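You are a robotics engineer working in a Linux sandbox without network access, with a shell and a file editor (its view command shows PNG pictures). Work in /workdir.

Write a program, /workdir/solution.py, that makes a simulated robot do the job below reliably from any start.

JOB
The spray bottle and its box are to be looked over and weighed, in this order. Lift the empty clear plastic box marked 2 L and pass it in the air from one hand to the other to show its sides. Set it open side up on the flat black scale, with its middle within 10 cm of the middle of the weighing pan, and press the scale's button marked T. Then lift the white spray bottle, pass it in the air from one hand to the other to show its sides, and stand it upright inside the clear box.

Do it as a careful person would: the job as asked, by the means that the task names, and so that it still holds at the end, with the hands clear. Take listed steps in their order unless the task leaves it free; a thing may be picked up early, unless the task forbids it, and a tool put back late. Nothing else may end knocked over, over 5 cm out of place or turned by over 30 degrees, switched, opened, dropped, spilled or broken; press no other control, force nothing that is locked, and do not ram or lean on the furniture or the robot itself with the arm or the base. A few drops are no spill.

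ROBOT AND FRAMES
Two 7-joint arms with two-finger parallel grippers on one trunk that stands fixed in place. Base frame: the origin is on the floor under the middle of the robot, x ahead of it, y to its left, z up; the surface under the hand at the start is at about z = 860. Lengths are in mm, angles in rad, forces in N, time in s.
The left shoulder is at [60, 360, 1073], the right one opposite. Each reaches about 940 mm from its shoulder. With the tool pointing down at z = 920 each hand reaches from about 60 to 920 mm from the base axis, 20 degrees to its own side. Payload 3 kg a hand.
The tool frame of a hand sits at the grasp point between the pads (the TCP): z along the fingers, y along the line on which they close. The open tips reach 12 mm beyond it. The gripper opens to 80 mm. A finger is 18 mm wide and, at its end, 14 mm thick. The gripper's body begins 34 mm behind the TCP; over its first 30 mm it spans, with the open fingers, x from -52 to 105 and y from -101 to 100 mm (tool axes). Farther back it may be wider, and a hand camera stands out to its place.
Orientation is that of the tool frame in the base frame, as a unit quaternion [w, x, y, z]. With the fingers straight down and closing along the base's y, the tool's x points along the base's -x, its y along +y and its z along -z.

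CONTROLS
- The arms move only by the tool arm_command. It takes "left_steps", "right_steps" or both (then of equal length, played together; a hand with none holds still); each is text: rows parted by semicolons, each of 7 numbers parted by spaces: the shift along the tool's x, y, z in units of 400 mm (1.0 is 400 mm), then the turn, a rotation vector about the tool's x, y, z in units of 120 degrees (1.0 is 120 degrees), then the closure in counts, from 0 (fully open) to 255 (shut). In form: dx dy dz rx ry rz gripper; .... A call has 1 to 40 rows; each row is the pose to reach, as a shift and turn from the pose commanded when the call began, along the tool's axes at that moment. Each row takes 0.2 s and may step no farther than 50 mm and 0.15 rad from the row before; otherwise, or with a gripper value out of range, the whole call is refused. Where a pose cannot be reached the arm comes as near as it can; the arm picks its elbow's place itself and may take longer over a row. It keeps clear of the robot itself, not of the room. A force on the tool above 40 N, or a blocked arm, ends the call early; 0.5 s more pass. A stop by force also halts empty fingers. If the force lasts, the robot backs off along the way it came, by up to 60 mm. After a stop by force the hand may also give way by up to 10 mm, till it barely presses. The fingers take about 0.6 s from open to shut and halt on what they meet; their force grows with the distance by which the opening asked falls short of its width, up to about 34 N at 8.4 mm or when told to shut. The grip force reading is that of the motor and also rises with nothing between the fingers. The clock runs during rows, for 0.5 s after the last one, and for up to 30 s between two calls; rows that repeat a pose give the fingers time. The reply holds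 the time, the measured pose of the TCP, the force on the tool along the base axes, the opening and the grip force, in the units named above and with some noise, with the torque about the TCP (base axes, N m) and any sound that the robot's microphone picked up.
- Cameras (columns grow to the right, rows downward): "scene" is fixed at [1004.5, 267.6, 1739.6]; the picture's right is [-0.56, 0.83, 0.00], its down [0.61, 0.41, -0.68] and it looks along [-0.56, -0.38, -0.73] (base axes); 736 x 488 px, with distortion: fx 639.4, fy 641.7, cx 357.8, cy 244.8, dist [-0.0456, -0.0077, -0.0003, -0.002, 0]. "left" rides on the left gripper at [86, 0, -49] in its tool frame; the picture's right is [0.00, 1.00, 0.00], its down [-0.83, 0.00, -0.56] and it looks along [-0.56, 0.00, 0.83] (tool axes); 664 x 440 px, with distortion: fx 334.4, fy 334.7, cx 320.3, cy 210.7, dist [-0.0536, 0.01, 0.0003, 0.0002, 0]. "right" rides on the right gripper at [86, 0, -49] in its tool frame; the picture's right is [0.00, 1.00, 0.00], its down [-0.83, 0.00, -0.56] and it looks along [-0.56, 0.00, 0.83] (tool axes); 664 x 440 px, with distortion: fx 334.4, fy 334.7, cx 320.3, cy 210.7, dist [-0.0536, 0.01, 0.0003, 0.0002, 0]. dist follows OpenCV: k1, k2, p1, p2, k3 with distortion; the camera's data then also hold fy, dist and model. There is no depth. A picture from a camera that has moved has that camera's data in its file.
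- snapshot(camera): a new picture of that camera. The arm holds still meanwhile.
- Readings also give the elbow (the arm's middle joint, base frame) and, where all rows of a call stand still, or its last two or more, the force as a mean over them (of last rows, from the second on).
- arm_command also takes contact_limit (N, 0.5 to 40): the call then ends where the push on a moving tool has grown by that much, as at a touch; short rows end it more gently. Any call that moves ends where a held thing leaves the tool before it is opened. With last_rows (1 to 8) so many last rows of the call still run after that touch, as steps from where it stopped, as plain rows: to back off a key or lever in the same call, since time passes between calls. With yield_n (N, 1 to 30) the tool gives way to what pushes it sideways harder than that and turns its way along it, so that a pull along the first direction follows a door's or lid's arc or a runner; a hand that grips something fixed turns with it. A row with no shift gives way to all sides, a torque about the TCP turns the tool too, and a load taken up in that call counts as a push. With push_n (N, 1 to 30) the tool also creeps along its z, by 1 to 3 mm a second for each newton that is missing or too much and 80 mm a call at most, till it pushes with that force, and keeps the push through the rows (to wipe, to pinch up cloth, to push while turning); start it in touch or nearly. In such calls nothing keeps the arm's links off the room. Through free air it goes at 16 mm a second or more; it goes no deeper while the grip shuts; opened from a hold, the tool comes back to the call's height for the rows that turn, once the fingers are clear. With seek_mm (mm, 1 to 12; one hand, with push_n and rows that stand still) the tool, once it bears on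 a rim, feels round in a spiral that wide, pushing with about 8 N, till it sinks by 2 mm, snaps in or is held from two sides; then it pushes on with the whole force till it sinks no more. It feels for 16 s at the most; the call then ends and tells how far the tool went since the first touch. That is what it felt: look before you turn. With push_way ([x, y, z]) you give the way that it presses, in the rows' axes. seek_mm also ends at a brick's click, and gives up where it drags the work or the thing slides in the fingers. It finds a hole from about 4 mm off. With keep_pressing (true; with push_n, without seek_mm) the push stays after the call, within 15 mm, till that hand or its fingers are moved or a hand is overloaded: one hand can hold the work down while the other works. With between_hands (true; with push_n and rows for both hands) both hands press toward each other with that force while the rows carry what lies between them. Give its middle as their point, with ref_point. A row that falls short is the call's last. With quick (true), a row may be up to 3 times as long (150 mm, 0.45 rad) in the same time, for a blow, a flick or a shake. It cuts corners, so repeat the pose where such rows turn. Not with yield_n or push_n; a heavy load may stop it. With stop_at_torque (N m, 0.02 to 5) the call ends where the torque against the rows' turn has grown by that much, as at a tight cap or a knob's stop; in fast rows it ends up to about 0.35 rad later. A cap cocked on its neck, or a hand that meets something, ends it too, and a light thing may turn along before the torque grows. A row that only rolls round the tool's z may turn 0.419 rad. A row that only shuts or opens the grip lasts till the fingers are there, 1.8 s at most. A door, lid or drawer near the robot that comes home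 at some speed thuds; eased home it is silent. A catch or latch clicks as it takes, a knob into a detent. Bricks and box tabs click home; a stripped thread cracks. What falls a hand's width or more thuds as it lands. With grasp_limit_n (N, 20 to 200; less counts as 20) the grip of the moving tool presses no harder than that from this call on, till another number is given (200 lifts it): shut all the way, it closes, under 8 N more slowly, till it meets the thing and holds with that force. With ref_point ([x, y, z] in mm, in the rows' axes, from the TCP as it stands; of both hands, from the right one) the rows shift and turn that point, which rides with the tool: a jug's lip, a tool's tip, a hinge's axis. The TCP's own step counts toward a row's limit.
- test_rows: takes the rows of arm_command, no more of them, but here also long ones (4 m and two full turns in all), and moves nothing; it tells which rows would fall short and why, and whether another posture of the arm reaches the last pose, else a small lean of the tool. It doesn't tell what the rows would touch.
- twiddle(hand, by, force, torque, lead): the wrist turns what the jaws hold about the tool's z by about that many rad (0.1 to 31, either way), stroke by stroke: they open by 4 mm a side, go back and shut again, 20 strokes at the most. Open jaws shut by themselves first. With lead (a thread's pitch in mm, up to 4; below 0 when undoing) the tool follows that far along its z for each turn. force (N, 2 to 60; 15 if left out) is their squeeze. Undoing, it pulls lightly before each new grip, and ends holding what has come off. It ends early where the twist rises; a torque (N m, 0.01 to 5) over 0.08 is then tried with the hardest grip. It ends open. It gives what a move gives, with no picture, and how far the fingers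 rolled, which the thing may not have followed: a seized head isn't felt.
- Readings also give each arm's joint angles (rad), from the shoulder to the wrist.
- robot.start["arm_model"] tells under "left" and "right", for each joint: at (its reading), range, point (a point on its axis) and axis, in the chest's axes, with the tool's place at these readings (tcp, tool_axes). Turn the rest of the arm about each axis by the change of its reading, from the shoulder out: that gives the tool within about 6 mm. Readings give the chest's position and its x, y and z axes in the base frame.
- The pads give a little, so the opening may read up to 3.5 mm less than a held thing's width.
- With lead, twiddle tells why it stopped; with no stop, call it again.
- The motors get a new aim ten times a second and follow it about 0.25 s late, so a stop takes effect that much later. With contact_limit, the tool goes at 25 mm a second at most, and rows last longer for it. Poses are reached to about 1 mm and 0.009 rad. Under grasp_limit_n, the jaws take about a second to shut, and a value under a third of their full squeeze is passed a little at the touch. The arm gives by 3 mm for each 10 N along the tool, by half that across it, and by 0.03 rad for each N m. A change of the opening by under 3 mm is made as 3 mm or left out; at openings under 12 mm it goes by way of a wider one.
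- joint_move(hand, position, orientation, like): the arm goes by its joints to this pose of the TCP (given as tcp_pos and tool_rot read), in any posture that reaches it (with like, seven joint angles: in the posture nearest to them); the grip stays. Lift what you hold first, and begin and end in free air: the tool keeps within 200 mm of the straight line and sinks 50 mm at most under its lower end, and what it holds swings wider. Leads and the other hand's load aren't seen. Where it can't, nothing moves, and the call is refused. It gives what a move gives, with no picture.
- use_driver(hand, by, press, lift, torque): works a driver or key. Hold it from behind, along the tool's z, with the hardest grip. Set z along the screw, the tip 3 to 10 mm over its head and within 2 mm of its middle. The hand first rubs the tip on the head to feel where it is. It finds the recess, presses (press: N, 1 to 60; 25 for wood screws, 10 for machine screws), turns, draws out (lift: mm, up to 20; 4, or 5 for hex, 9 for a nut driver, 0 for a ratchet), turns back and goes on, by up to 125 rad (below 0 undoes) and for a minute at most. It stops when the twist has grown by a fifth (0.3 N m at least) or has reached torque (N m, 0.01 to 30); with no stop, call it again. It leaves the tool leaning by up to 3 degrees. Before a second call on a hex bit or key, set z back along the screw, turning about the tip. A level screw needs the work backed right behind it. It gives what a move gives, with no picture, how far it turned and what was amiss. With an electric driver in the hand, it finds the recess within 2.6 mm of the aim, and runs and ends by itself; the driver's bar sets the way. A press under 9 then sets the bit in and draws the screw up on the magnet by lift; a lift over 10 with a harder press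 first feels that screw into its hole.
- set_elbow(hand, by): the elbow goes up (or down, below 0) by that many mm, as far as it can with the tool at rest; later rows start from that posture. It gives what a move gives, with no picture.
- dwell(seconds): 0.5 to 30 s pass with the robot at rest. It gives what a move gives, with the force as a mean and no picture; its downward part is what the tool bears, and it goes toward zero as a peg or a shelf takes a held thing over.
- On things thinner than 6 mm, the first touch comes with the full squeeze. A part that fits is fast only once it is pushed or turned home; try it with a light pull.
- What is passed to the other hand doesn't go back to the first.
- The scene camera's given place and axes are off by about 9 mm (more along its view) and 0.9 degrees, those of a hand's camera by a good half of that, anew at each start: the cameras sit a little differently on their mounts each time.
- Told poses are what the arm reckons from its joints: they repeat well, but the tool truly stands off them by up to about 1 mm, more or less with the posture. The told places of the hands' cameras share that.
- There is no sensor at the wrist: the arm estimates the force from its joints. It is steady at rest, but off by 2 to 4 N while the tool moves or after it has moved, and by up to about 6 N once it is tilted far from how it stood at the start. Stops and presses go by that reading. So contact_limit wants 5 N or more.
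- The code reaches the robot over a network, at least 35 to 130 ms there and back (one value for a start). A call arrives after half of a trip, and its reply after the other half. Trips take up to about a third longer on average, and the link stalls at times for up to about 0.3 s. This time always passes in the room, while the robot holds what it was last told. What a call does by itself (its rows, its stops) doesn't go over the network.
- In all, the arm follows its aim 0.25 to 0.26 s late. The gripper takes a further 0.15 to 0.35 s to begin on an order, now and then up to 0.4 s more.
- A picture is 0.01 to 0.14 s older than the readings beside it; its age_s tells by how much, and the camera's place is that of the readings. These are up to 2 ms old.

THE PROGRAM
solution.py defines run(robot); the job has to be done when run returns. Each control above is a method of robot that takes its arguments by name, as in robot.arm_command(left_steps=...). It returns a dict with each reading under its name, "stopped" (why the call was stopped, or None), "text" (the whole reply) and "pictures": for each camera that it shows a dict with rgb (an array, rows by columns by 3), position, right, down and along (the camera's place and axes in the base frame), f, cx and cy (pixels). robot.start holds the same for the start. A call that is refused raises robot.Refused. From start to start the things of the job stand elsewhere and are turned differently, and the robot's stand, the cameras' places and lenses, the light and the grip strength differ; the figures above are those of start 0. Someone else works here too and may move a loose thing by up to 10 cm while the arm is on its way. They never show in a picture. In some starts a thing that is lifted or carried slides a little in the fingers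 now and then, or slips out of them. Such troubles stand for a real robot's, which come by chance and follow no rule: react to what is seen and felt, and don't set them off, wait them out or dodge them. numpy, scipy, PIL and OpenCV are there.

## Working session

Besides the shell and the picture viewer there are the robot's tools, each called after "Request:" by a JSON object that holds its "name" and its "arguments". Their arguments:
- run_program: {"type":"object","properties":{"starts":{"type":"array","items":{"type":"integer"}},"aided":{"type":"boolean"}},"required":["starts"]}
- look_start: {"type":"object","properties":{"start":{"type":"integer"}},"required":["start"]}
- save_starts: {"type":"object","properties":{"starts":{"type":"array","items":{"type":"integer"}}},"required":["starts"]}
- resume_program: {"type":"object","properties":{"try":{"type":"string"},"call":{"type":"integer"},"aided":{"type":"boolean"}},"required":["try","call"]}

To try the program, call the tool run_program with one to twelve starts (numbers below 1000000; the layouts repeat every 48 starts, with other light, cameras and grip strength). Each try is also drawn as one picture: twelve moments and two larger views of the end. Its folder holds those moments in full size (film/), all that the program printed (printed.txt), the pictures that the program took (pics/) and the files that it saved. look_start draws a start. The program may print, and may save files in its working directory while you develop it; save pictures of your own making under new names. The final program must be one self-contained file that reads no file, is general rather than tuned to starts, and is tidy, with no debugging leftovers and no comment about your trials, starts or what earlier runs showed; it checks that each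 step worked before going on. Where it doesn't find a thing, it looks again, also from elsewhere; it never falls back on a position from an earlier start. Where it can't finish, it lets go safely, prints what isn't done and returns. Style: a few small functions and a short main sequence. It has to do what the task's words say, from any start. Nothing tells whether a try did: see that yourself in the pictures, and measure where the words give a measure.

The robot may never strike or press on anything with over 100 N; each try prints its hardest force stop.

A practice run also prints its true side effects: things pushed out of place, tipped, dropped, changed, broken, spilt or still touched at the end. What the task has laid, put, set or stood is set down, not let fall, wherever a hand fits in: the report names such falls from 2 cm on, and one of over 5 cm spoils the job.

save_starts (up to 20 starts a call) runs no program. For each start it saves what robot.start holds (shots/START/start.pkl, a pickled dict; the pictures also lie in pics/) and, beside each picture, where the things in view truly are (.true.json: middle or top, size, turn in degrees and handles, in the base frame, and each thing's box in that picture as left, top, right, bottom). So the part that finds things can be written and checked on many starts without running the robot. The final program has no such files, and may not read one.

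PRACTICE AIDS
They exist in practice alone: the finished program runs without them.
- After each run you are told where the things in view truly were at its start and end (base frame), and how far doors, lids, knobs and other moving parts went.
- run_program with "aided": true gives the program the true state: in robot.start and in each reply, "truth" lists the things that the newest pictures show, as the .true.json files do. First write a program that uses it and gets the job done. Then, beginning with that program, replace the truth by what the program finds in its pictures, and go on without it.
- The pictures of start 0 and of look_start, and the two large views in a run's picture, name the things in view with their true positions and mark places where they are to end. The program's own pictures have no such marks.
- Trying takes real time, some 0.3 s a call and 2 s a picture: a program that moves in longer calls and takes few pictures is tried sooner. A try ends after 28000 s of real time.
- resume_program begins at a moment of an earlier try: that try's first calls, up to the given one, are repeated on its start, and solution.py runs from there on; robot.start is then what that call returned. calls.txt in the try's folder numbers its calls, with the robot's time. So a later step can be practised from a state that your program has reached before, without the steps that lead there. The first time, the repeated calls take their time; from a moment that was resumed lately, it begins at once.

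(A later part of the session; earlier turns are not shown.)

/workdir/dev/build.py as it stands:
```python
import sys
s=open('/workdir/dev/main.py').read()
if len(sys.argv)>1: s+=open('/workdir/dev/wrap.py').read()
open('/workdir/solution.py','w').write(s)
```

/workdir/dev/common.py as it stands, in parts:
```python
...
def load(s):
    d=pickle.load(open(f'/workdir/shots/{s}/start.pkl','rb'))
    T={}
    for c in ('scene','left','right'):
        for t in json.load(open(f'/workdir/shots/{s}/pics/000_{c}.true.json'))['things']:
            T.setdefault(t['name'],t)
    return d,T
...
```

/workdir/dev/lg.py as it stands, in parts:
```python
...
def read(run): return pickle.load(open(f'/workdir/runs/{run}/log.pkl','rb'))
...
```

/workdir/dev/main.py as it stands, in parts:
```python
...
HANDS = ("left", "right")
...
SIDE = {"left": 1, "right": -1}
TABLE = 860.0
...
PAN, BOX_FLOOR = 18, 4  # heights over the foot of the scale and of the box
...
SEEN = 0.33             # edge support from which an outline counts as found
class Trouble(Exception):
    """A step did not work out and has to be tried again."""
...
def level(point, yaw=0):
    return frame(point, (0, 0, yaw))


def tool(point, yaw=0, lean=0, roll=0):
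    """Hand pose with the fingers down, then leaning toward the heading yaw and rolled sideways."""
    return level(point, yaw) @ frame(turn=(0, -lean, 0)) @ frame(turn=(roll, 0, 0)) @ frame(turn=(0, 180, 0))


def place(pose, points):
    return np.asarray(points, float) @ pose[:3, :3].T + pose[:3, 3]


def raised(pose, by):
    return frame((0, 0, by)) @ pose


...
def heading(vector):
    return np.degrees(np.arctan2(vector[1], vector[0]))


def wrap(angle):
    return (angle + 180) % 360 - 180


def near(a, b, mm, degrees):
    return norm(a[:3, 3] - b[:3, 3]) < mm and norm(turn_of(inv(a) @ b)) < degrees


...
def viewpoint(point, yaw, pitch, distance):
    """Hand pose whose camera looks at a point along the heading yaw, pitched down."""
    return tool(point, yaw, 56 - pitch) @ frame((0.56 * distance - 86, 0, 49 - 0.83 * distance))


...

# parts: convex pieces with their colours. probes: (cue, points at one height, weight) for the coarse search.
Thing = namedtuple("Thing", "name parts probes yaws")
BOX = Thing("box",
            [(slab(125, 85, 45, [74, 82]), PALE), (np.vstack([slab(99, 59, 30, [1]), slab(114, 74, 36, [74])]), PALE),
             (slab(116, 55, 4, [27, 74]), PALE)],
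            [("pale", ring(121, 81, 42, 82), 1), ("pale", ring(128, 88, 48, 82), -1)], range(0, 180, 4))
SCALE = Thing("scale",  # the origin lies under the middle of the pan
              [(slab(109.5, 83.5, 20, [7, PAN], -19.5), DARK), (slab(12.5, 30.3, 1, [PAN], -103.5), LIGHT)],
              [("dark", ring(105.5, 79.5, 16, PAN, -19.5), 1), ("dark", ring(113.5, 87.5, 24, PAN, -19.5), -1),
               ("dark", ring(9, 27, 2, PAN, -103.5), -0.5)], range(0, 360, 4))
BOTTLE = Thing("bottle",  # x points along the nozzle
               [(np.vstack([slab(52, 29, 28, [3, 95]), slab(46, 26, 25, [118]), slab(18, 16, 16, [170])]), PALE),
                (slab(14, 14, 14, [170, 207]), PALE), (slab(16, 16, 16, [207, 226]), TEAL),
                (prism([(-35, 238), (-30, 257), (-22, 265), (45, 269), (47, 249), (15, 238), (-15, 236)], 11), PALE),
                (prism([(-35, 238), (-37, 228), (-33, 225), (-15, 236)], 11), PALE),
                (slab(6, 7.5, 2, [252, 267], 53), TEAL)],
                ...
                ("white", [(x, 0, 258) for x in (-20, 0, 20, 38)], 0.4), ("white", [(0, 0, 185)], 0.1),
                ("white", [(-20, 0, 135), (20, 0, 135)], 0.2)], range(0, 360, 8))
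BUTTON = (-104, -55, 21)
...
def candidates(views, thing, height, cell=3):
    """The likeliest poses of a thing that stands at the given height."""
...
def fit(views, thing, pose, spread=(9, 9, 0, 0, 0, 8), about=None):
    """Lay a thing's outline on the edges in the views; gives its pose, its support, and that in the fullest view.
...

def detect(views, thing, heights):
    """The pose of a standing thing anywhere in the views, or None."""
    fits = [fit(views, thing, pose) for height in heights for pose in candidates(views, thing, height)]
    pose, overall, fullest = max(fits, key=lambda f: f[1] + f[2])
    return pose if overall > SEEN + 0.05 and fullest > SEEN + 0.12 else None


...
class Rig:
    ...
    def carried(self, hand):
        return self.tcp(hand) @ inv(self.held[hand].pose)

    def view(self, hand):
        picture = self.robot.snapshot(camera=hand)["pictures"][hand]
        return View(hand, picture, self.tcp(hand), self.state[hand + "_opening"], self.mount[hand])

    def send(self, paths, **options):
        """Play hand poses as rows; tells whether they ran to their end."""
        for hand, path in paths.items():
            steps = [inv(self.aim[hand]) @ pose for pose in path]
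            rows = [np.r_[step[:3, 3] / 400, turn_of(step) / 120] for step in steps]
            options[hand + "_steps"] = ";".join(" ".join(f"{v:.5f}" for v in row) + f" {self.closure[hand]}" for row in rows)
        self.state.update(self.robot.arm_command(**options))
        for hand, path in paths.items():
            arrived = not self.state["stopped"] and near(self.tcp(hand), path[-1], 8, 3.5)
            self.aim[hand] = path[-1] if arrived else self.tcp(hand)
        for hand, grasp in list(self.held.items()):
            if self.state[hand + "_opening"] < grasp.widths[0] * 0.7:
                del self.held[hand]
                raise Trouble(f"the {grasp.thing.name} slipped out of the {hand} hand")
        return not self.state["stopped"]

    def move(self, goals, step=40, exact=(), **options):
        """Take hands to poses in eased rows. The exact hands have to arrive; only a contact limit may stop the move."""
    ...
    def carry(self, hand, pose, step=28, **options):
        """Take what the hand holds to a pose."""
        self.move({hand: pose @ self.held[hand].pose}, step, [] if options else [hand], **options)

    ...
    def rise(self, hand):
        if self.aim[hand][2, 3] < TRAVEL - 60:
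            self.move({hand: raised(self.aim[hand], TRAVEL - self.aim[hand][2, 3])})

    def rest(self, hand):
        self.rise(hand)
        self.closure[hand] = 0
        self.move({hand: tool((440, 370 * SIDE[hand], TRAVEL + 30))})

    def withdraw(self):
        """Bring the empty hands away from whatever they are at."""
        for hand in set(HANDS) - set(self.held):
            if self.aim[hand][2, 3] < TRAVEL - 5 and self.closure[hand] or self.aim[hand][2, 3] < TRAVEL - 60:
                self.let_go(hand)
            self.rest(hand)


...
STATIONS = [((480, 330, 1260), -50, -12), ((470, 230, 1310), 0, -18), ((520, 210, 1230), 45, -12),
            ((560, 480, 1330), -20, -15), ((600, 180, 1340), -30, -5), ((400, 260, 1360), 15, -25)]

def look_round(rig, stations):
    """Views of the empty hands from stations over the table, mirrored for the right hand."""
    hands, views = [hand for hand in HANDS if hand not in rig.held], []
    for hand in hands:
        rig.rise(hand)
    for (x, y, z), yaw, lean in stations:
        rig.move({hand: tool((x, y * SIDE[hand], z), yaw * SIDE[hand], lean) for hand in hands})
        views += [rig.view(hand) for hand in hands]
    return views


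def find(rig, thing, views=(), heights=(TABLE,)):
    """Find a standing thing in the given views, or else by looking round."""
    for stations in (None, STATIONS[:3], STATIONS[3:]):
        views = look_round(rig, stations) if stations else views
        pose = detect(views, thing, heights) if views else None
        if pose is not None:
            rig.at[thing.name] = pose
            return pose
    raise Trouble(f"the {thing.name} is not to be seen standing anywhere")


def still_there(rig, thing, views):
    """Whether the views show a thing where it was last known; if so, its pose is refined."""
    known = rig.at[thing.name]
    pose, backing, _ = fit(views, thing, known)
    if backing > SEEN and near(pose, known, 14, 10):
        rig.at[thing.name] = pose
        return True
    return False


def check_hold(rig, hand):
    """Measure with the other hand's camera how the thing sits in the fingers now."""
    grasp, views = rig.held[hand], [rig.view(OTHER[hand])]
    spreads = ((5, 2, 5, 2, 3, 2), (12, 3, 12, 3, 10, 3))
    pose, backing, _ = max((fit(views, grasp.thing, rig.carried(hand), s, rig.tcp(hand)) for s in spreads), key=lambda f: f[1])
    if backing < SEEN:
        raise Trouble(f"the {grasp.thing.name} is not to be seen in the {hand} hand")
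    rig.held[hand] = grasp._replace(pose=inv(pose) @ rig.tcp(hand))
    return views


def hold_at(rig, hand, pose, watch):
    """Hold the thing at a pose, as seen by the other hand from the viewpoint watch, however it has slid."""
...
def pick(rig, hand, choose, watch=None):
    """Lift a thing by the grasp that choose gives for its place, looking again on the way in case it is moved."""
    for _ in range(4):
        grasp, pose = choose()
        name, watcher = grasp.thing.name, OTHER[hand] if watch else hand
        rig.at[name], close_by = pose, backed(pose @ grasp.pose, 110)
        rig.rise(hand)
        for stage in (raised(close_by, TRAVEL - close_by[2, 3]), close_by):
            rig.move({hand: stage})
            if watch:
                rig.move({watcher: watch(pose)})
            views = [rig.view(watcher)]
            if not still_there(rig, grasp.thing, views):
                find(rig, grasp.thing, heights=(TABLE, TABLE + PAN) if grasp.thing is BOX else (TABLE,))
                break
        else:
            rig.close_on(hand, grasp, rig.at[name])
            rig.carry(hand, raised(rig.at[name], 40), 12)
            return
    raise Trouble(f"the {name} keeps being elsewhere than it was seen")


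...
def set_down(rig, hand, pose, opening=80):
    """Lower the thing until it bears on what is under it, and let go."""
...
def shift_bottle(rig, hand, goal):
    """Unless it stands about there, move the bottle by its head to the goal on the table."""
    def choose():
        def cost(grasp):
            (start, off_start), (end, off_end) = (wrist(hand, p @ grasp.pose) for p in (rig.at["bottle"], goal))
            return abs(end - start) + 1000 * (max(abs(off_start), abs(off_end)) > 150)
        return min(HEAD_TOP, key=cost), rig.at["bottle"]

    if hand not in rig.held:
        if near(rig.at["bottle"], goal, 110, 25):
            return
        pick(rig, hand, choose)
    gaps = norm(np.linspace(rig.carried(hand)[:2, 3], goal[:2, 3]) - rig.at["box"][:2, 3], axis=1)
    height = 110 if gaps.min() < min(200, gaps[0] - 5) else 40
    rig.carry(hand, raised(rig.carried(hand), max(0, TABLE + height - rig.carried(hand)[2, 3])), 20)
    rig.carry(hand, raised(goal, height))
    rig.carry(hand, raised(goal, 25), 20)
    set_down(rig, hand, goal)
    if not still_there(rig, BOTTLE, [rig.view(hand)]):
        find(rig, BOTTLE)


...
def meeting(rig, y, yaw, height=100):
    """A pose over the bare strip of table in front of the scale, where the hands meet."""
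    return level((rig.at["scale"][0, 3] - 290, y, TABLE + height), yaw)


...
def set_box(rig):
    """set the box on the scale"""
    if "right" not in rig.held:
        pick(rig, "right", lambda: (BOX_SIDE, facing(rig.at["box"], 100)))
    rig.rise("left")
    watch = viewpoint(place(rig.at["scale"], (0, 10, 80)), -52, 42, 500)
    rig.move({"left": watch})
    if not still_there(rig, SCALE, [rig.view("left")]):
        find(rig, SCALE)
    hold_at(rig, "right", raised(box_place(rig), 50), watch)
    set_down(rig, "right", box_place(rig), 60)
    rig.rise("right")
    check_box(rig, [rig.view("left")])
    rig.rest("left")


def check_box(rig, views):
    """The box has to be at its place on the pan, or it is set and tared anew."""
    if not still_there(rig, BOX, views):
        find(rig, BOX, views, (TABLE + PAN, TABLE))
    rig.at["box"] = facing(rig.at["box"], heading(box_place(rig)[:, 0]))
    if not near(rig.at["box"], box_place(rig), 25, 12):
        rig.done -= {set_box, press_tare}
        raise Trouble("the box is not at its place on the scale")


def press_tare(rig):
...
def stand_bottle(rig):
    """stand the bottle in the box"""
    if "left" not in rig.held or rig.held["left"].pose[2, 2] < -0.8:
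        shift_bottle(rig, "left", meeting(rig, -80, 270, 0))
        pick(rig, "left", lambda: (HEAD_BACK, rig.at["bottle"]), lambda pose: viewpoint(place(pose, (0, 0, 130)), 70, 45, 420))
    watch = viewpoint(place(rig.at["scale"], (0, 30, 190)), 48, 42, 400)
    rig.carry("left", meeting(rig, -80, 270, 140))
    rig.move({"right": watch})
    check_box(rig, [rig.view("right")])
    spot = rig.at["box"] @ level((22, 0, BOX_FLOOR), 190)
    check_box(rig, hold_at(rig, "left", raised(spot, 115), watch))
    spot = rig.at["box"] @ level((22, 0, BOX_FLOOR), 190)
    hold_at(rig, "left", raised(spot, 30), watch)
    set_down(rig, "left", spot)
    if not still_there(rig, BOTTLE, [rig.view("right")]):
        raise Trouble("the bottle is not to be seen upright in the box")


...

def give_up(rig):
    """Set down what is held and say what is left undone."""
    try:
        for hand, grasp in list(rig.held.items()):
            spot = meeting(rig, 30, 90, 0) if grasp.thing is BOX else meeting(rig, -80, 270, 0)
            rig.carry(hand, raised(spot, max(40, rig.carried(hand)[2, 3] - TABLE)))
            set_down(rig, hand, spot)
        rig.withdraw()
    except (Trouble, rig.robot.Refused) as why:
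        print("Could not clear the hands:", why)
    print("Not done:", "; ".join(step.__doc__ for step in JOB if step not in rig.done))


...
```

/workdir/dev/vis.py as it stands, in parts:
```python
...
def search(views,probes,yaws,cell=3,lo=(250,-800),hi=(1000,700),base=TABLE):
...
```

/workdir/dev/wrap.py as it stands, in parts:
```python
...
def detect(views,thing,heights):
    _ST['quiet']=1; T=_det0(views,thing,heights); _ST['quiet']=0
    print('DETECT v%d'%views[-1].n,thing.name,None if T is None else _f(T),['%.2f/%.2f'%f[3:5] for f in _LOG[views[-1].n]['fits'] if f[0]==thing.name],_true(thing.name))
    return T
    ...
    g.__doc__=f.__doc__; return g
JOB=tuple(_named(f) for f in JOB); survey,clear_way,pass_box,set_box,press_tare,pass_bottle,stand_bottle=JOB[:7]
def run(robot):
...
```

View /workdir/out/a.png

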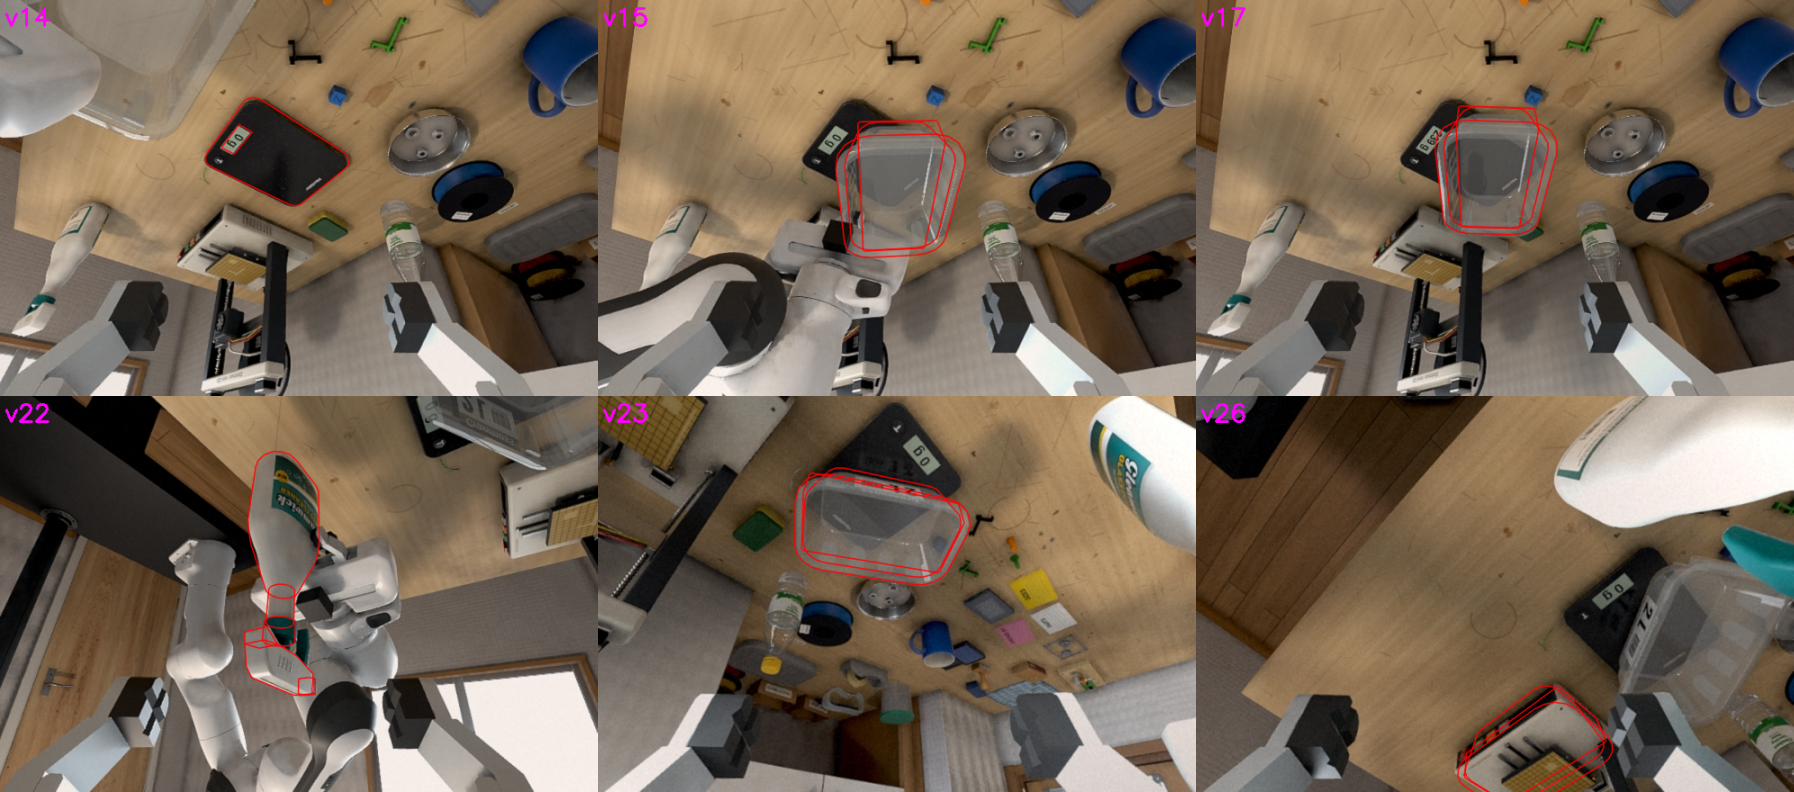

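```bash
cd /workdir && python3 - <<'E'
s=open('dev/main.py').read()
def rep(a,b,n=1):
    global s
    assert s.count(a)==n,(a,s.count(a))
    s=s.replace(a,b)
a=s.index('def look_round('); b=s.index('def check_hold(')
s=s[:a]+'''def look_round(rig, stations):
    """Views of the empty hands from stations over the table, mirrored for the right hand."""
    hands, views = [hand for hand in HANDS if hand not in rig.held], []
    for hand in hands:
        rig.rise(hand)
    for (x, y, z), yaw, lean in stations:
        rig.move({hand: tool((x, y * SIDE[hand], z), yaw * SIDE[hand], lean) for hand in hands})
        views += [rig.view(hand) for hand in hands]
    return views


def look_over(rig, pose):
    """A view onto the surroundings of a pose, by the nearest empty hand."""
    rig.withdraw()
    hand = max(set(HANDS) - set(rig.held), key=lambda hand: SIDE[hand] * pose[1, 3])
    yaw = heading(pose[:2, 3] - (60, 300 * SIDE[hand]))
    rig.move({hand: viewpoint((*pose[:2, 3], TABLE + 90), yaw, 52, 520)})
    return [rig.view(hand)]


def find(rig, thing, views=()):
    """Find a standing thing: in the given views, from above its last place, or by looking round."""
    last = rig.at.get(thing.name)
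    for look in (lambda: views, lambda: [] if last is None else look_over(rig, last),
                 lambda: look_round(rig, STATIONS[:3]), lambda: look_round(rig, STATIONS[3:])):
        pose = detect(look(), thing, (TABLE,) if last is None else thing.floors)
        if pose is not None:
            rig.at[thing.name] = pose
            return
    raise Trouble(f"the {thing.name} is not to be seen standing anywhere")


def still_there(rig, thing, views):
    """Whether the views show a thing where it was last known. Either way its pose is brought up to date."""
    known = rig.at[thing.name]
    pose, backing, _ = fit(views, thing, known)
    if backing > SEEN and near(pose, known, 14, 10):
        rig.at[thing.name] = pose
        return True
    find(rig, thing, views)
    return False


'''+s[b:]
rep('''    fits = [fit(views, thing, pose) for height in heights for pose in candidates(views, thing, height)]
    pose, overall, fullest = max(fits, key=lambda f: f[1] + f[2])
''','''    fits = [fit(views, thing, pose) for height in heights if views for pose in candidates(views, thing, height)]
    pose, overall, fullest = max(fits, key=lambda f: f[1] + f[2], default=(None, 0, 0))
''')
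rep('''# parts: convex pieces with their colours. probes: (cue, points at one height, weight) for the coarse search.
Thing = namedtuple("Thing", "name parts probes yaws")''','''# parts: convex pieces with their colours. probes: (cue, points at one height, weight) for the coarse search,
# which tries the yaws. floors: the heights at which it can come to stand.
Thing = namedtuple("Thing", "name parts probes yaws floors")''')
rep("-1)], range(0, 180, 4))","-1)],\n            range(0, 180, 4), (TABLE, TABLE + PAN))")
rep("-0.5)], range(0, 360, 4))","-0.5)],\n              range(0, 360, 4), (TABLE,))")
rep("0.2)], range(0, 360, 8))","0.2)],\n               range(0, 360, 8), (TABLE, TABLE + PAN + BOX_FLOOR))")
rep('''            views = [rig.view(watcher)]
            if not still_there(rig, grasp.thing, views):
                find(rig, grasp.thing, heights=(TABLE, TABLE + PAN) if grasp.thing is BOX else (TABLE,))
                break
''','''            if not still_there(rig, grasp.thing, [rig.view(watcher)]):
                break
''')
rep('''    if not still_there(rig, BOTTLE, [rig.view(hand)]):
        find(rig, BOTTLE)
''','''    still_there(rig, BOTTLE, [rig.view(hand)])
''')
rep('''    if not still_there(rig, SCALE, [rig.view("left")]):
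        find(rig, SCALE)
''','''    if not still_there(rig, SCALE, [rig.view("left")]):
        raise Trouble("the scale was not where it had been")
''')
rep('''    if not still_there(rig, BOX, views):
        find(rig, BOX, views, (TABLE + PAN, TABLE))
    rig.at["box"] = facing''','''    unmoved = still_there(rig, BOX, views)
    rig.at["box"] = facing''')
rep('''        raise Trouble("the box is not at its place on the scale")
''','''        raise Trouble("the box is not at its place on the scale")
    return unmoved
''')
rep('''            find(rig, SCALE)
            rig.done.discard(set_box)
''','''            check_box(rig, look_over(rig, rig.at["box"]))
''')
a=s.index('    watch = viewpoint(place(rig.at["scale"], (0, 30, 190))'); b=s.index('def give_up(')
s=s[:a]+'''    rig.carry("left", raised(rig.carried("left"), max(0, TABLE + 140 - rig.carried("left")[2, 3])), 20)
    rig.carry("left", meeting(rig, 20, 270, 140))
    watch = viewpoint(place(rig.at["scale"], (0, 30, 190)), 48, 42, 400)
    rig.move({"right": watch})
    check_box(rig, [rig.view("right")])
    spot = rig.at["box"] @ level((20, 0, BOX_FLOOR), 188)
    views = hold_at(rig, "left", raised(spot, 115), watch)
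    if not lies_at(views, BOX, rig.at["box"]):
        raise Trouble("the box was not where it had been")
    hold_at(rig, "left", raised(spot, 30), watch)
    set_down(rig, "left", spot)


def check_end(rig):
    """see the bottle upright in the box, with the hands clear"""
    rig.rest("left")
    rig.move({"right": viewpoint(place(rig.at["scale"], (0, 30, 190)), 48, 42, 400)})
    still_there(rig, BOTTLE, [rig.view("right")])
    if norm((rig.at["bottle"] - rig.at["box"])[:2, 3]) > 80:
        rig.done.discard(stand_bottle)
        raise Trouble("the bottle stands outside the box")
    rig.withdraw()


JOB = (survey, clear_way, pass_box, set_box, press_tare, pass_bottle, stand_bottle, check_end)


'''+s[b:]
rep('''def detect(views''','''def lies_at(views, thing, known):
    """The refined pose of a thing if the views show it about where it was known, else None."""
    pose, backing, _ = fit(views, thing, known)
    return pose if backing > SEEN and near(pose, known, 14, 10) else None


def detect(views''')
rep('''    known = rig.at[thing.name]
    pose, backing, _ = fit(views, thing, known)
    if backing > SEEN and near(pose, known, 14, 10):
        rig.at[thing.name] = pose
        return True
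    find(rig, thing, views)
    return False
''','''    pose = lies_at(views, thing, rig.at[thing.name])
    if pose is None:
        find(rig, thing, views)
        return False
    rig.at[thing.name] = pose
    return True
''')
rep('if not lies_at(views, BOX, rig.at["box"]):','if lies_at(views, BOX, rig.at["box"]) is None:')
rep('''    unmoved = still_there(rig, BOX, views)
''','''    still_there(rig, BOX, views)
''')
rep('''    return unmoved
''','')
rep('''    rig.move({"right": watch})
    check_box(rig, [rig.view("right")])
    spot''','''    rig.move({"right": watch})
    check_box(rig, [rig.view("right")])
    rig.move({"right": watch})
    spot''')
rep('''                del self.held[hand]
''','''                self.at[grasp.thing.name] = self.carried(hand)
                del self.held[hand]
''')
open('dev/main.py','w').write(s)
w=open('dev/wrap.py').read()
w=w.replace("stand_bottle=JOB[:7]","stand_bottle,check_end=JOB").replace("    _ST['quiet']=1; T=","    if not views: return None\n    _ST['quiet']=1; T=")
open('dev/wrap.py','w').write(w)
E
python3 dev/build.py dev && python3 -c "import solution"; python3 - <<'E'
import sys; sys.path.insert(0,'/workdir/dev')
from common import load
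for s in range(48):
    try:
        T=load(s)[1]
    except Exception as e: print(s,'x'); continue
    print(s,T['bench scale pan']['top'][:2],T['finished parts box']['centre'][:2],T['finished parts box']['yaw'],T['spray bottle']['centre'][:2],T['spray bottle']['yaw'])
E
```

```text
0 [783.0, -200.0] [484.0, 124.0] -10.0 [437.0, -200.0] 166.0
1 [783.0, -100.0] [492.0, 172.0] 65.0 [559.0, -164.0] -78.0
2 [783.0, -150.0] [521.0, 216.0] 85.0 [492.0, -66.0] -33.0
3 [733.0, -150.0] [450.0, 278.0] -80.0 [410.0, -257.0] -180.0
4 [833.0, -150.0] [538.0, 1.0] -99.0 [535.0, -225.0] 56.0
5 [783.0, -150.0] [475.0, 127.0] -63.0 [529.0, -299.0] -92.0
6 [733.0, -150.0] [453.0, -48.0] 91.0 [378.0, -325.0] 180.0
7 [733.0, -150.0] [442.0, 250.0] -13.0 [564.0, -312.0] -82.0
8 [783.0, -100.0] [473.0, 191.0] 173.0 [567.0, 8.0] 2.0
9 [833.0, -150.0] [545.0, 81.0] 71.0 [459.0, -155.0] -70.0
10 [733.0, -150.0] [430.0, 308.0] 56.0 [419.0, -247.0] -2.0
11 [833.0, -150.0] [508.0, 112.0] -89.0 [524.0, -309.0] 41.0
12 [833.0, -150.0] [554.0, 184.0] -112.0 [573.0, -151.0] 130.0
13 [783.0, -150.0] [500.0, 298.0] 110.0 [508.0, -255.0] -113.0
14 [733.0, -150.0] [444.0, 173.0] -97.0 [378.0, -207.0] 87.0
15 [833.0, -200.0] [543.0, 239.0] -64.0 [614.0, -272.0] 88.0
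16 [733.0, -150.0] [447.0, 257.0] 171.0 [547.0, -109.0] 85.0
17 [833.0, -150.0] [564.0, 198.0] -102.0 [525.0, -318.0] -39.0
18 [833.0, -150.0] [516.0, 159.0] 94.0 [472.0, -277.0] 144.0
19 [733.0, -150.0] [442.0, 111.0] 62.0 [371.0, -162.0] -27.0
20 [783.0, -200.0] [486.0, 148.0] -163.0 [523.0, -235.0] 160.0
21 [783.0, -150.0] [464.0, 47.0] -82.0 [582.0, -264.0] -125.0
22 [783.0, -100.0] [507.0, 375.0] 85.0 [575.0, -156.0] -48.0
23 [783.0, -200.0] [471.0, 106.0] 164.0 [588.0, -348.0] 95.0
24 [733.0, -150.0] [432.0, 231.0] -171.0 [441.0, -152.0] -55.0
25 [833.0, -150.0] [551.0, 286.0] 115.0 [611.0, -76.0] -79.0
26 [733.0, -100.0] [432.0, 409.0] -69.0 [512.0, -29.0] -113.0
27 [783.0, -200.0] [454.0, 239.0] -92.0 [521.0, -275.0] -159.0
28 [833.0, -150.0] [582.0, 277.0] 85.0 [495.0, -245.0] -109.0
29 [833.0, -200.0] [557.0, 76.0] -75.0 [648.0, -291.0] -82.0
30 [783.0, -200.0] [480.0, 172.0] -170.0 [516.0, -271.0] 141.0
31 [783.0, -100.0] [451.0, 137.0] 85.0 [455.0, -130.0] 16.0
32 [783.0, -150.0] [498.0, 348.0] 114.0 [445.0, -266.0] -17.0
33 [733.0, -150.0] [399.0, 329.0] 102.0 [517.0, -198.0] 171.0
34 [783.0, -150.0] [472.0, 138.0] -63.0 [425.0, -212.0] -82.0
35 [833.0, -100.0] [569.0, 344.0] 88.0 [603.0, -73.0] 160.0
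36 [833.0, -200.0] [500.0, 170.0] -98.0 [464.0, -159.0] -112.0
37 [783.0, -200.0] [494.0, 48.0] 99.0 [433.0, -239.0] -71.0
38 [783.0, -150.0] [533.0, 133.0] 92.0 [438.0, -109.0] -61.0
39 [833.0, -150.0] [538.0, 108.0] 6.0 [595.0, -169.0] 144.0
40 [733.0, -100.0] [425.0, 220.0] -85.0 [470.0, -170.0] 88.0
41 [783.0, -150.0] [510.0, 115.0] -80.0 [574.0, -307.0] 121.0
42 [833.0, -200.0] [537.0, 294.0] 156.0 [588.0, 80.0] -133.0
43 [733.0, -200.0] [447.0, 189.0] -86.0 [421.0, -129.0] -128.0
44 [783.0, -150.0] [506.0, 124.0] 76.0 [547.0, -181.0] 120.0
45 [733.0, -100.0] [425.0, 103.0] 103.0 [444.0, -282.0] 156.0
46 x
47 [733.0, -150.0] [418.0, 280.0] -177.0 [365.0, 83.0] -39.0
```

Request:
{"name": "run_program", "arguments": {"starts": [63,77,90,95,74,54], "aided": true}}

```text
start 63: the program ran to its end; ended at 234 s after 104 calls; force stops 0; side effects: none; picture: runs/012_start63/film.png
truly, at the start (base frame, mm): finished parts box middle [543.0, 239.0, 901.0], turned -64.0 degrees; bench scale pan top [833.0, -200.0, 878.0], turned -90.0 degrees; bench scale tare button middle [729.0, -255.0, 879.0], slid to -0.0 (shut 0.0, open 2.0); spray bottle middle [614.0, -272.0, 995.0], turned 88.0 degrees; tray top [543.0, 239.0, 864.0], turned -64.0 degrees; spray bottle trigger middle [613.0, -308.0, 1085.0], turned to -0.0 degrees (shut 0.0, open 20.0); printed peg middle [720.0, 105.0, 875.0], turned -90.0 degrees; thick printed peg middle [705.0, 55.0, 875.0], turned -90.0 degrees; index card middle [730.0, 235.0, 861.0], turned -94.0 degrees; printed hook middle [731.0, -16.0, 864.0], turned -140.0 degrees; printed hook middle [801.0, 71.0, 864.0], turned -65.0 degrees; printed base plate middle [835.0, 215.0, 866.0], turned -86.0 degrees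; index card middle [735.0, 385.0, 861.0], turned -87.0 degrees; printed test cube middle [810.0, -35.0, 870.0], turned -75.0 degrees
truly, at the end (base frame, mm): finished parts box middle [838.0, -171.0, 919.0], turned -54.0 degrees; bench scale pan top [833.0, -200.0, 878.0], turned -90.0 degrees; bench scale tare button middle [729.0, -255.0, 879.0], slid to -0.0 (shut 0.0, open 2.0); spray bottle middle [823.0, -159.0, 1017.0], turned 135.0 degrees; tray top [838.0, -171.0, 882.0], turned -54.0 degrees
truly, parts that move: bench scale tare button slides from 0 (shut) to 2 (open) mm: -0 at the start, -0 to 1.4 on the way, -0 at the end; spray bottle trigger turns from 0 (shut) to 20 (open) degrees: -0 at the start, -0 to -0 on the way, -0 at the end; print head slides from 0 (shut) to 100 (open) mm: 90 at the start, 90 to 90 on the way, 90 at the end; print bed slides from -32 (shut) to 32 (open) mm: 0 at the start, 0 to 0 on the way, 0 at the end; printer carriage slides from -55 (shut) to 30 (open) mm: 0 at the start, 0 to 0 on the way, 0 at the end; printer spool turns from 0 (shut) to 360 (open) degrees: -0 at the start, -0 to -0 on the way, -0 at the end; printer power switch turns from -11 (shut) to 11 (open) degrees: -11 at the start, -11 to -11 on the way, -11 at the end; printer print button slides from 0 (shut) to 2 (open) mm: -0 at the start, -0 to -0 on the way, -0 at the end

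start 77: the program ran to its end; ended at 259 s after 101 calls; force stops 0; side effects: spray tipped; spray is still touched; picture: runs/012_start77/film.png
truly, at the start (base frame, mm): finished parts box middle [557.0, 76.0, 901.0], turned -75.0 degrees; bench scale pan top [833.0, -200.0, 878.0], turned -90.0 degrees; bench scale tare button middle [729.0, -255.0, 879.0], slid to -0.0 (shut 0.0, open 2.0); spray bottle middle [648.0, -291.0, 995.0], turned -82.0 degrees; tray top [557.0, 76.0, 864.0], turned -75.0 degrees; spray bottle trigger middle [642.0, -254.0, 1085.0], turned to -0.0 degrees (shut 0.0, open 20.0); thick printed peg middle [705.0, 55.0, 875.0], turned -90.0 degrees; printed peg middle [720.0, 105.0, 875.0], turned -90.0 degrees; printed hook middle [731.0, -16.0, 864.0], turned -140.0 degrees; index card middle [730.0, 235.0, 861.0], turned -94.0 degrees; printed hook middle [801.0, 71.0, 864.0], turned -65.0 degrees; printed test cube middle [810.0, -35.0, 870.0], turned -75.0 degrees; printed base plate middle [835.0, 215.0, 866.0], turned -86.0 degrees; index card middle [735.0, 385.0, 861.0], turned -87.0 degrees; washer middle [955.0, -5.0, 875.0], turned -90.0 degrees; mug middle [1000.0, 190.0, 907.0], turned -60.0 degrees
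truly, at the end (base frame, mm): finished parts box middle [837.0, -166.0, 919.0], turned -54.0 degrees; bench scale pan top [833.0, -200.0, 878.0], turned -90.0 degrees; bench scale tare button middle [729.0, -255.0, 879.0], slid to -0.0 (shut 0.0, open 2.0); spray bottle middle [543.0, -42.0, 994.0], turned 90.0 degrees; tray top [837.0, -166.0, 882.0], turned -54.0 degrees; spray bottle trigger middle [544.0, 26.0, 1064.0], turned to -0.0 degrees (shut 0.0, open 20.0); printed hook middle [731.0, -16.0, 864.0], turned -140.0 degrees; thick printed peg middle [705.0, 55.0, 875.0], turned -90.0 degrees; printed peg middle [720.0, 105.0, 875.0], turned -90.0 degrees; printed test cube middle [810.0, -35.0, 870.0], turned -75.0 degrees; bench scale middle [815.0, -200.0, 869.0], turned -90.0 degrees; filament scrap middle [733.0, -328.0, 861.0], turned -60.0 degrees; printed hook middle [801.0, 71.0, 864.0], turned -65.0 degrees; index card middle [730.0, 235.0, 861.0], turned -94.0 degrees; washer middle [955.0, -5.0, 875.0], turned -90.0 degrees; filament scrap middle [909.0, -302.0, 861.0], turned 20.0 degrees
truly, parts that move: bench scale tare button slides from 0 (shut) to 2 (open) mm: -0 at the start, -0 to 1.1 on the way, -0 at the end; spray bottle trigger turns from 0 (shut) to 20 (open) degrees: -0 at the start, -0 to -0 on the way, -0 at the end; print head slides from 0 (shut) to 100 (open) mm: 90 at the start, 90 to 90 on the way, 90 at the end; printer spool turns from 0 (shut) to 360 (open) degrees: -0 at the start, -0 to -0 on the way, -0 at the end; printer file button slides from 0 (shut) to 2 (open) mm: -0 at the start, -0 to -0 on the way, -0 at the end; printer heat button slides from 0 (shut) to 2 (open) mm: -0 at the start, -0 to -0 on the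 way, -0 at the end; print bed slides from -32 (shut) to 32 (open) mm: 0 at the start, 0 to 0 on the way, 0 at the end; printer print button slides from 0 (shut) to 2 (open) mm: -0 at the start, -0 to -0 on the way, -0 at the end

start 90: the program ran to its end; ended at 272 s after 114 calls; force stops 0; side effects: none; picture: runs/012_start90/film.png
truly, at the start (base frame, mm): finished parts box middle [537.0, 294.0, 901.0], turned 156.0 degrees; bench scale pan top [833.0, -200.0, 878.0], turned -90.0 degrees; bench scale tare button middle [729.0, -255.0, 879.0], slid to -0.0 (shut 0.0, open 2.0); spray bottle middle [588.0, 80.0, 995.0], turned -133.0 degrees; tray top [537.0, 294.0, 864.0], turned 156.0 degrees; spray bottle trigger middle [613.0, 107.0, 1085.0], turned to -0.0 degrees (shut 0.0, open 20.0); filament scrap middle [733.0, -328.0, 861.0], turned -60.0 degrees; index card middle [730.0, 235.0, 861.0], turned -94.0 degrees; bench scale middle [815.0, -200.0, 869.0], turned -90.0 degrees; printed hook middle [731.0, -16.0, 864.0], turned -140.0 degrees; index card middle [735.0, 385.0, 861.0], turned -87.0 degrees; printed peg middle [720.0, 105.0, 875.0], turned -90.0 degrees; thick printed peg middle [705.0, 55.0, 875.0], turned -90.0 degrees; printed test cube middle [810.0, -35.0, 870.0], turned -75.0 degrees
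truly, at the end (base frame, mm): finished parts box middle [839.0, -171.0, 919.0], turned 126.0 degrees; bench scale pan top [833.0, -200.0, 878.0], turned -90.0 degrees; bench scale tare button middle [729.0, -255.0, 879.0], slid to -0.0 (shut 0.0, open 2.0); spray bottle middle [825.0, -157.0, 1017.0], turned 135.0 degrees; tray top [839.0, -171.0, 882.0], turned 126.0 degrees
truly, parts that move: bench scale tare button slides from 0 (shut) to 2 (open) mm: -0 at the start, -0 to 1.7 on the way, -0 at the end; spray bottle trigger turns from 0 (shut) to 20 (open) degrees: -0 at the start, -0 to -0 on the way, -0 at the end; print head slides from 0 (shut) to 100 (open) mm: 90 at the start, 90 to 90 on the way, 90 at the end; printer power switch turns from -11 (shut) to 11 (open) degrees: -11 at the start, -11 to -11 on the way, -11 at the end; print bed slides from -32 (shut) to 32 (open) mm: 0 at the start, 0 to 0 on the way, 0 at the end; printer carriage slides from -55 (shut) to 30 (open) mm: 0 at the start, 0 to 0 on the way, 0 at the end; printer spool turns from 0 (shut) to 360 (open) degrees: -0 at the start, -0 to -0 on the way, -0 at the end; printer file button slides from 0 (shut) to 2 (open) mm: -0 at the start, -0 to -0 on the way, -0 at the end

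start 95: the program ran to its end; ended at 281 s after 120 calls; force stops 0; side effects: none; picture: runs/012_start95/film.png
truly, at the start (base frame, mm): finished parts box middle [418.0, 280.0, 901.0], turned -177.0 degrees; bench scale pan top [733.0, -150.0, 878.0], turned -90.0 degrees; bench scale tare button middle [629.0, -205.0, 879.0], slid to -0.0 (shut 0.0, open 2.0); spray bottle middle [365.0, 83.0, 995.0], turned -40.0 degrees; tray top [418.0, 280.0, 864.0], turned -177.0 degrees; bench scale middle [715.0, -150.0, 869.0], turned -90.0 degrees; spray bottle trigger middle [337.0, 106.0, 1085.0], turned to -0.0 degrees (shut 0.0, open 20.0); printed test cube middle [710.0, 15.0, 870.0], turned -75.0 degrees; printed hook middle [631.0, 34.0, 864.0], turned -140.0 degrees; index card middle [630.0, 285.0, 861.0], turned -94.0 degrees; filament scrap middle [633.0, -278.0, 861.0], turned -60.0 degrees; lid middle [1010.0, -110.0, 1070.0], turned -90.0 degrees; index card middle [635.0, 435.0, 861.0], turned -87.0 degrees; print head middle [841.0, -452.0, 1080.0], slid to 90.0 (shut 0.0, open 100.0); printed peg middle [620.0, 155.0, 875.0], turned -90.0 degrees; printed base plate middle [735.0, 265.0, 866.0], turned -86.0 degrees
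truly, at the end (base frame, mm): finished parts box middle [741.0, -120.0, 919.0], turned -55.0 degrees; bench scale tare button middle [629.0, -205.0, 879.0], slid to -0.0 (shut 0.0, open 2.0); spray bottle middle [729.0, -108.0, 1017.0], turned 134.0 degrees; tray top [741.0, -120.0, 882.0], turned -55.0 degrees; spray bottle trigger middle [754.0, -134.0, 1107.0], turned to -0.0 degrees (shut 0.0, open 20.0)
truly, parts that move: bench scale tare button slides from 0 (shut) to 2 (open) mm: -0 at the start, -0 to 1.2 on the way, -0 at the end; spray bottle trigger turns from 0 (shut) to 20 (open) degrees: -0 at the start, -0 to -0 on the way, -0 at the end; print head slides from 0 (shut) to 100 (open) mm: 90 at the start, 90 to 90 on the way, 90 at the end; printer file button slides from 0 (shut) to 2 (open) mm: -0 at the start, -0 to -0 on the way, -0 at the end; printer spool turns from 0 (shut) to 360 (open) degrees: -0 at the start, -0 to -0 on the way, -0 at the end; printer heat button slides from 0 (shut) to 2 (open) mm: -0 at the start, -0 to -0 on the way, -0 at the end; printer print button slides from 0 (shut) to 2 (open) mm: -0 at the start, -0 to -0 on the way, -0 at the end; printer power switch turns from -11 (shut) to 11 (open) degrees: -11 at the start, -11 to -11 on the way, -11 at the end

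start 74: the program ran to its end; ended at 242 s after 103 calls; force stops 1, the hardest at 40 N; side effects: none; picture: runs/012_start74/film.png
truly, at the start (base frame, mm): finished parts box middle [432.0, 409.0, 901.0], turned -69.0 degrees; bench scale pan top [733.0, -100.0, 878.0], turned -90.0 degrees; bench scale tare button middle [629.0, -155.0, 879.0], slid to -0.0 (shut 0.0, open 2.0); spray bottle middle [512.0, -29.0, 995.0], turned -113.0 degrees; tray top [432.0, 409.0, 864.0], turned -69.0 degrees; spray bottle trigger middle [526.0, 5.0, 1085.0], turned to -0.0 degrees (shut 0.0, open 20.0); filament scrap middle [633.0, -228.0, 861.0], turned -60.0 degrees; bench scale middle [715.0, -100.0, 869.0], turned -90.0 degrees; printed peg middle [620.0, 205.0, 875.0], turned -90.0 degrees; index card middle [630.0, 335.0, 861.0], turned -94.0 degrees; thick printed peg middle [605.0, 155.0, 875.0], turned -90.0 degrees; printed hook middle [631.0, 84.0, 864.0], turned -140.0 degrees; printed test cube middle [710.0, 65.0, 870.0], turned -75.0 degrees; printed base plate middle [735.0, 315.0, 866.0], turned -86.0 degrees; printer file button middle [702.0, -394.0, 889.0], slid to -0.0 (shut 0.0, open 2.0); printed hook middle [701.0, 171.0, 864.0], turned -65.0 degrees
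truly, at the end (base frame, mm): finished parts box middle [739.0, -71.0, 919.0], turned -54.0 degrees; bench scale tare button middle [629.0, -155.0, 879.0], slid to -0.0 (shut 0.0, open 2.0); spray bottle middle [724.0, -58.0, 1017.0], turned 136.0 degrees; tray top [739.0, -71.0, 882.0], turned -54.0 degrees
truly, parts that move: bench scale tare button slides from 0 (shut) to 2 (open) mm: -0 at the start, -0 to 1 on the way, -0 at the end; spray bottle trigger turns from 0 (shut) to 20 (open) degrees: -0 at the start, -0 to -0 on the way, -0 at the end; printer file button slides from 0 (shut) to 2 (open) mm: -0 at the start, -0 to -0 on the way, -0 at the end; print head slides from 0 (shut) to 100 (open) mm: 90 at the start, 90 to 90 on the way, 90 at the end; printer heat button slides from 0 (shut) to 2 (open) mm: -0 at the start, -0 to -0 on the way, -0 at the end; printer spool turns from 0 (shut) to 360 (open) degrees: -0 at the start, -0 to -0 on the way, -0 at the end; printer power switch turns from -11 (shut) to 11 (open) degrees: -11 at the start, -11 to -11 on the way, -11 at the end; print bed slides from -32 (shut) to 32 (open) mm: 0 at the start, 0 to 0 on the way, 0 at the end

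start 54: the program ran to its end; ended at 236 s after 98 calls; force stops 0; side effects: none; picture: runs/012_start54/film.png
truly, at the start (base frame, mm): finished parts box middle [453.0, -48.0, 901.0], turned 91.0 degrees; bench scale pan top [733.0, -150.0, 878.0], turned -90.0 degrees; bench scale tare button middle [629.0, -205.0, 879.0], slid to -0.0 (shut 0.0, open 2.0); spray bottle middle [378.0, -325.0, 995.0], turned -180.0 degrees; tray top [453.0, -48.0, 864.0], turned 91.0 degrees; spray bottle trigger middle [415.0, -325.0, 1085.0], turned to -0.0 degrees (shut 0.0, open 20.0); print head middle [841.0, -451.0, 1080.0], slid to 90.0 (shut 0.0, open 100.0); printer file button middle [702.0, -444.0, 889.0], slid to -0.0 (shut 0.0, open 2.0); printer heat button middle [702.0, -476.0, 889.0], slid to -0.0 (shut 0.0, open 2.0); printer print button middle [702.0, -508.0, 889.0], slid to -0.0 (shut 0.0, open 2.0); printer power switch middle [701.0, -548.0, 888.0], turned to -11.0 degrees (shut -11.0, open 11.0); filament scrap middle [633.0, -278.0, 861.0], turned -60.0 degrees; printer spool middle [908.0, -450.0, 1138.0], turned to -0.0 degrees (shut 0.0, open 360.0); print bed middle [820.0, -450.0, 933.0], slid to 0.0 (shut -32.0, open 32.0); thick printed peg middle [605.0, 105.0, 875.0], turned -90.0 degrees; printed peg middle [620.0, 155.0, 875.0], turned -90.0 degrees
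truly, at the end (base frame, mm): finished parts box middle [740.0, -121.0, 919.0], turned 125.0 degrees; bench scale pan top [733.0, -150.0, 878.0], turned -90.0 degrees; bench scale tare button middle [629.0, -205.0, 879.0], slid to -0.0 (shut 0.0, open 2.0); spray bottle middle [727.0, -107.0, 1017.0], turned 136.0 degrees; tray top [740.0, -121.0, 882.0], turned 125.0 degrees; spray bottle trigger middle [753.0, -133.0, 1107.0], turned to -0.0 degrees (shut 0.0, open 20.0)
truly, parts that move: bench scale tare button slides from 0 (shut) to 2 (open) mm: -0 at the start, -0 to 1.7 on the way, -0 at the end; spray bottle trigger turns from 0 (shut) to 20 (open) degrees: -0 at the start, -0 to -0 on the way, -0 at the end; print head slides from 0 (shut) to 100 (open) mm: 90 at the start, 90 to 90 on the way, 90 at the end; printer file button slides from 0 (shut) to 2 (open) mm: -0 at the start, -0 to -0 on the way, -0 at the end; printer heat button slides from 0 (shut) to 2 (open) mm: -0 at the start, -0 to -0 on the way, -0 at the end; printer print button slides from 0 (shut) to 2 (open) mm: -0 at the start, -0 to -0 on the way, -0 at the end; printer power switch turns from -11 (shut) to 11 (open) degrees: -11 at the start, -11 to -11 on the way, -11 at the end; printer spool turns from 0 (shut) to 360 (open) degrees: -0 at the start, -0 to -0 on the way, -0 at the end
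```

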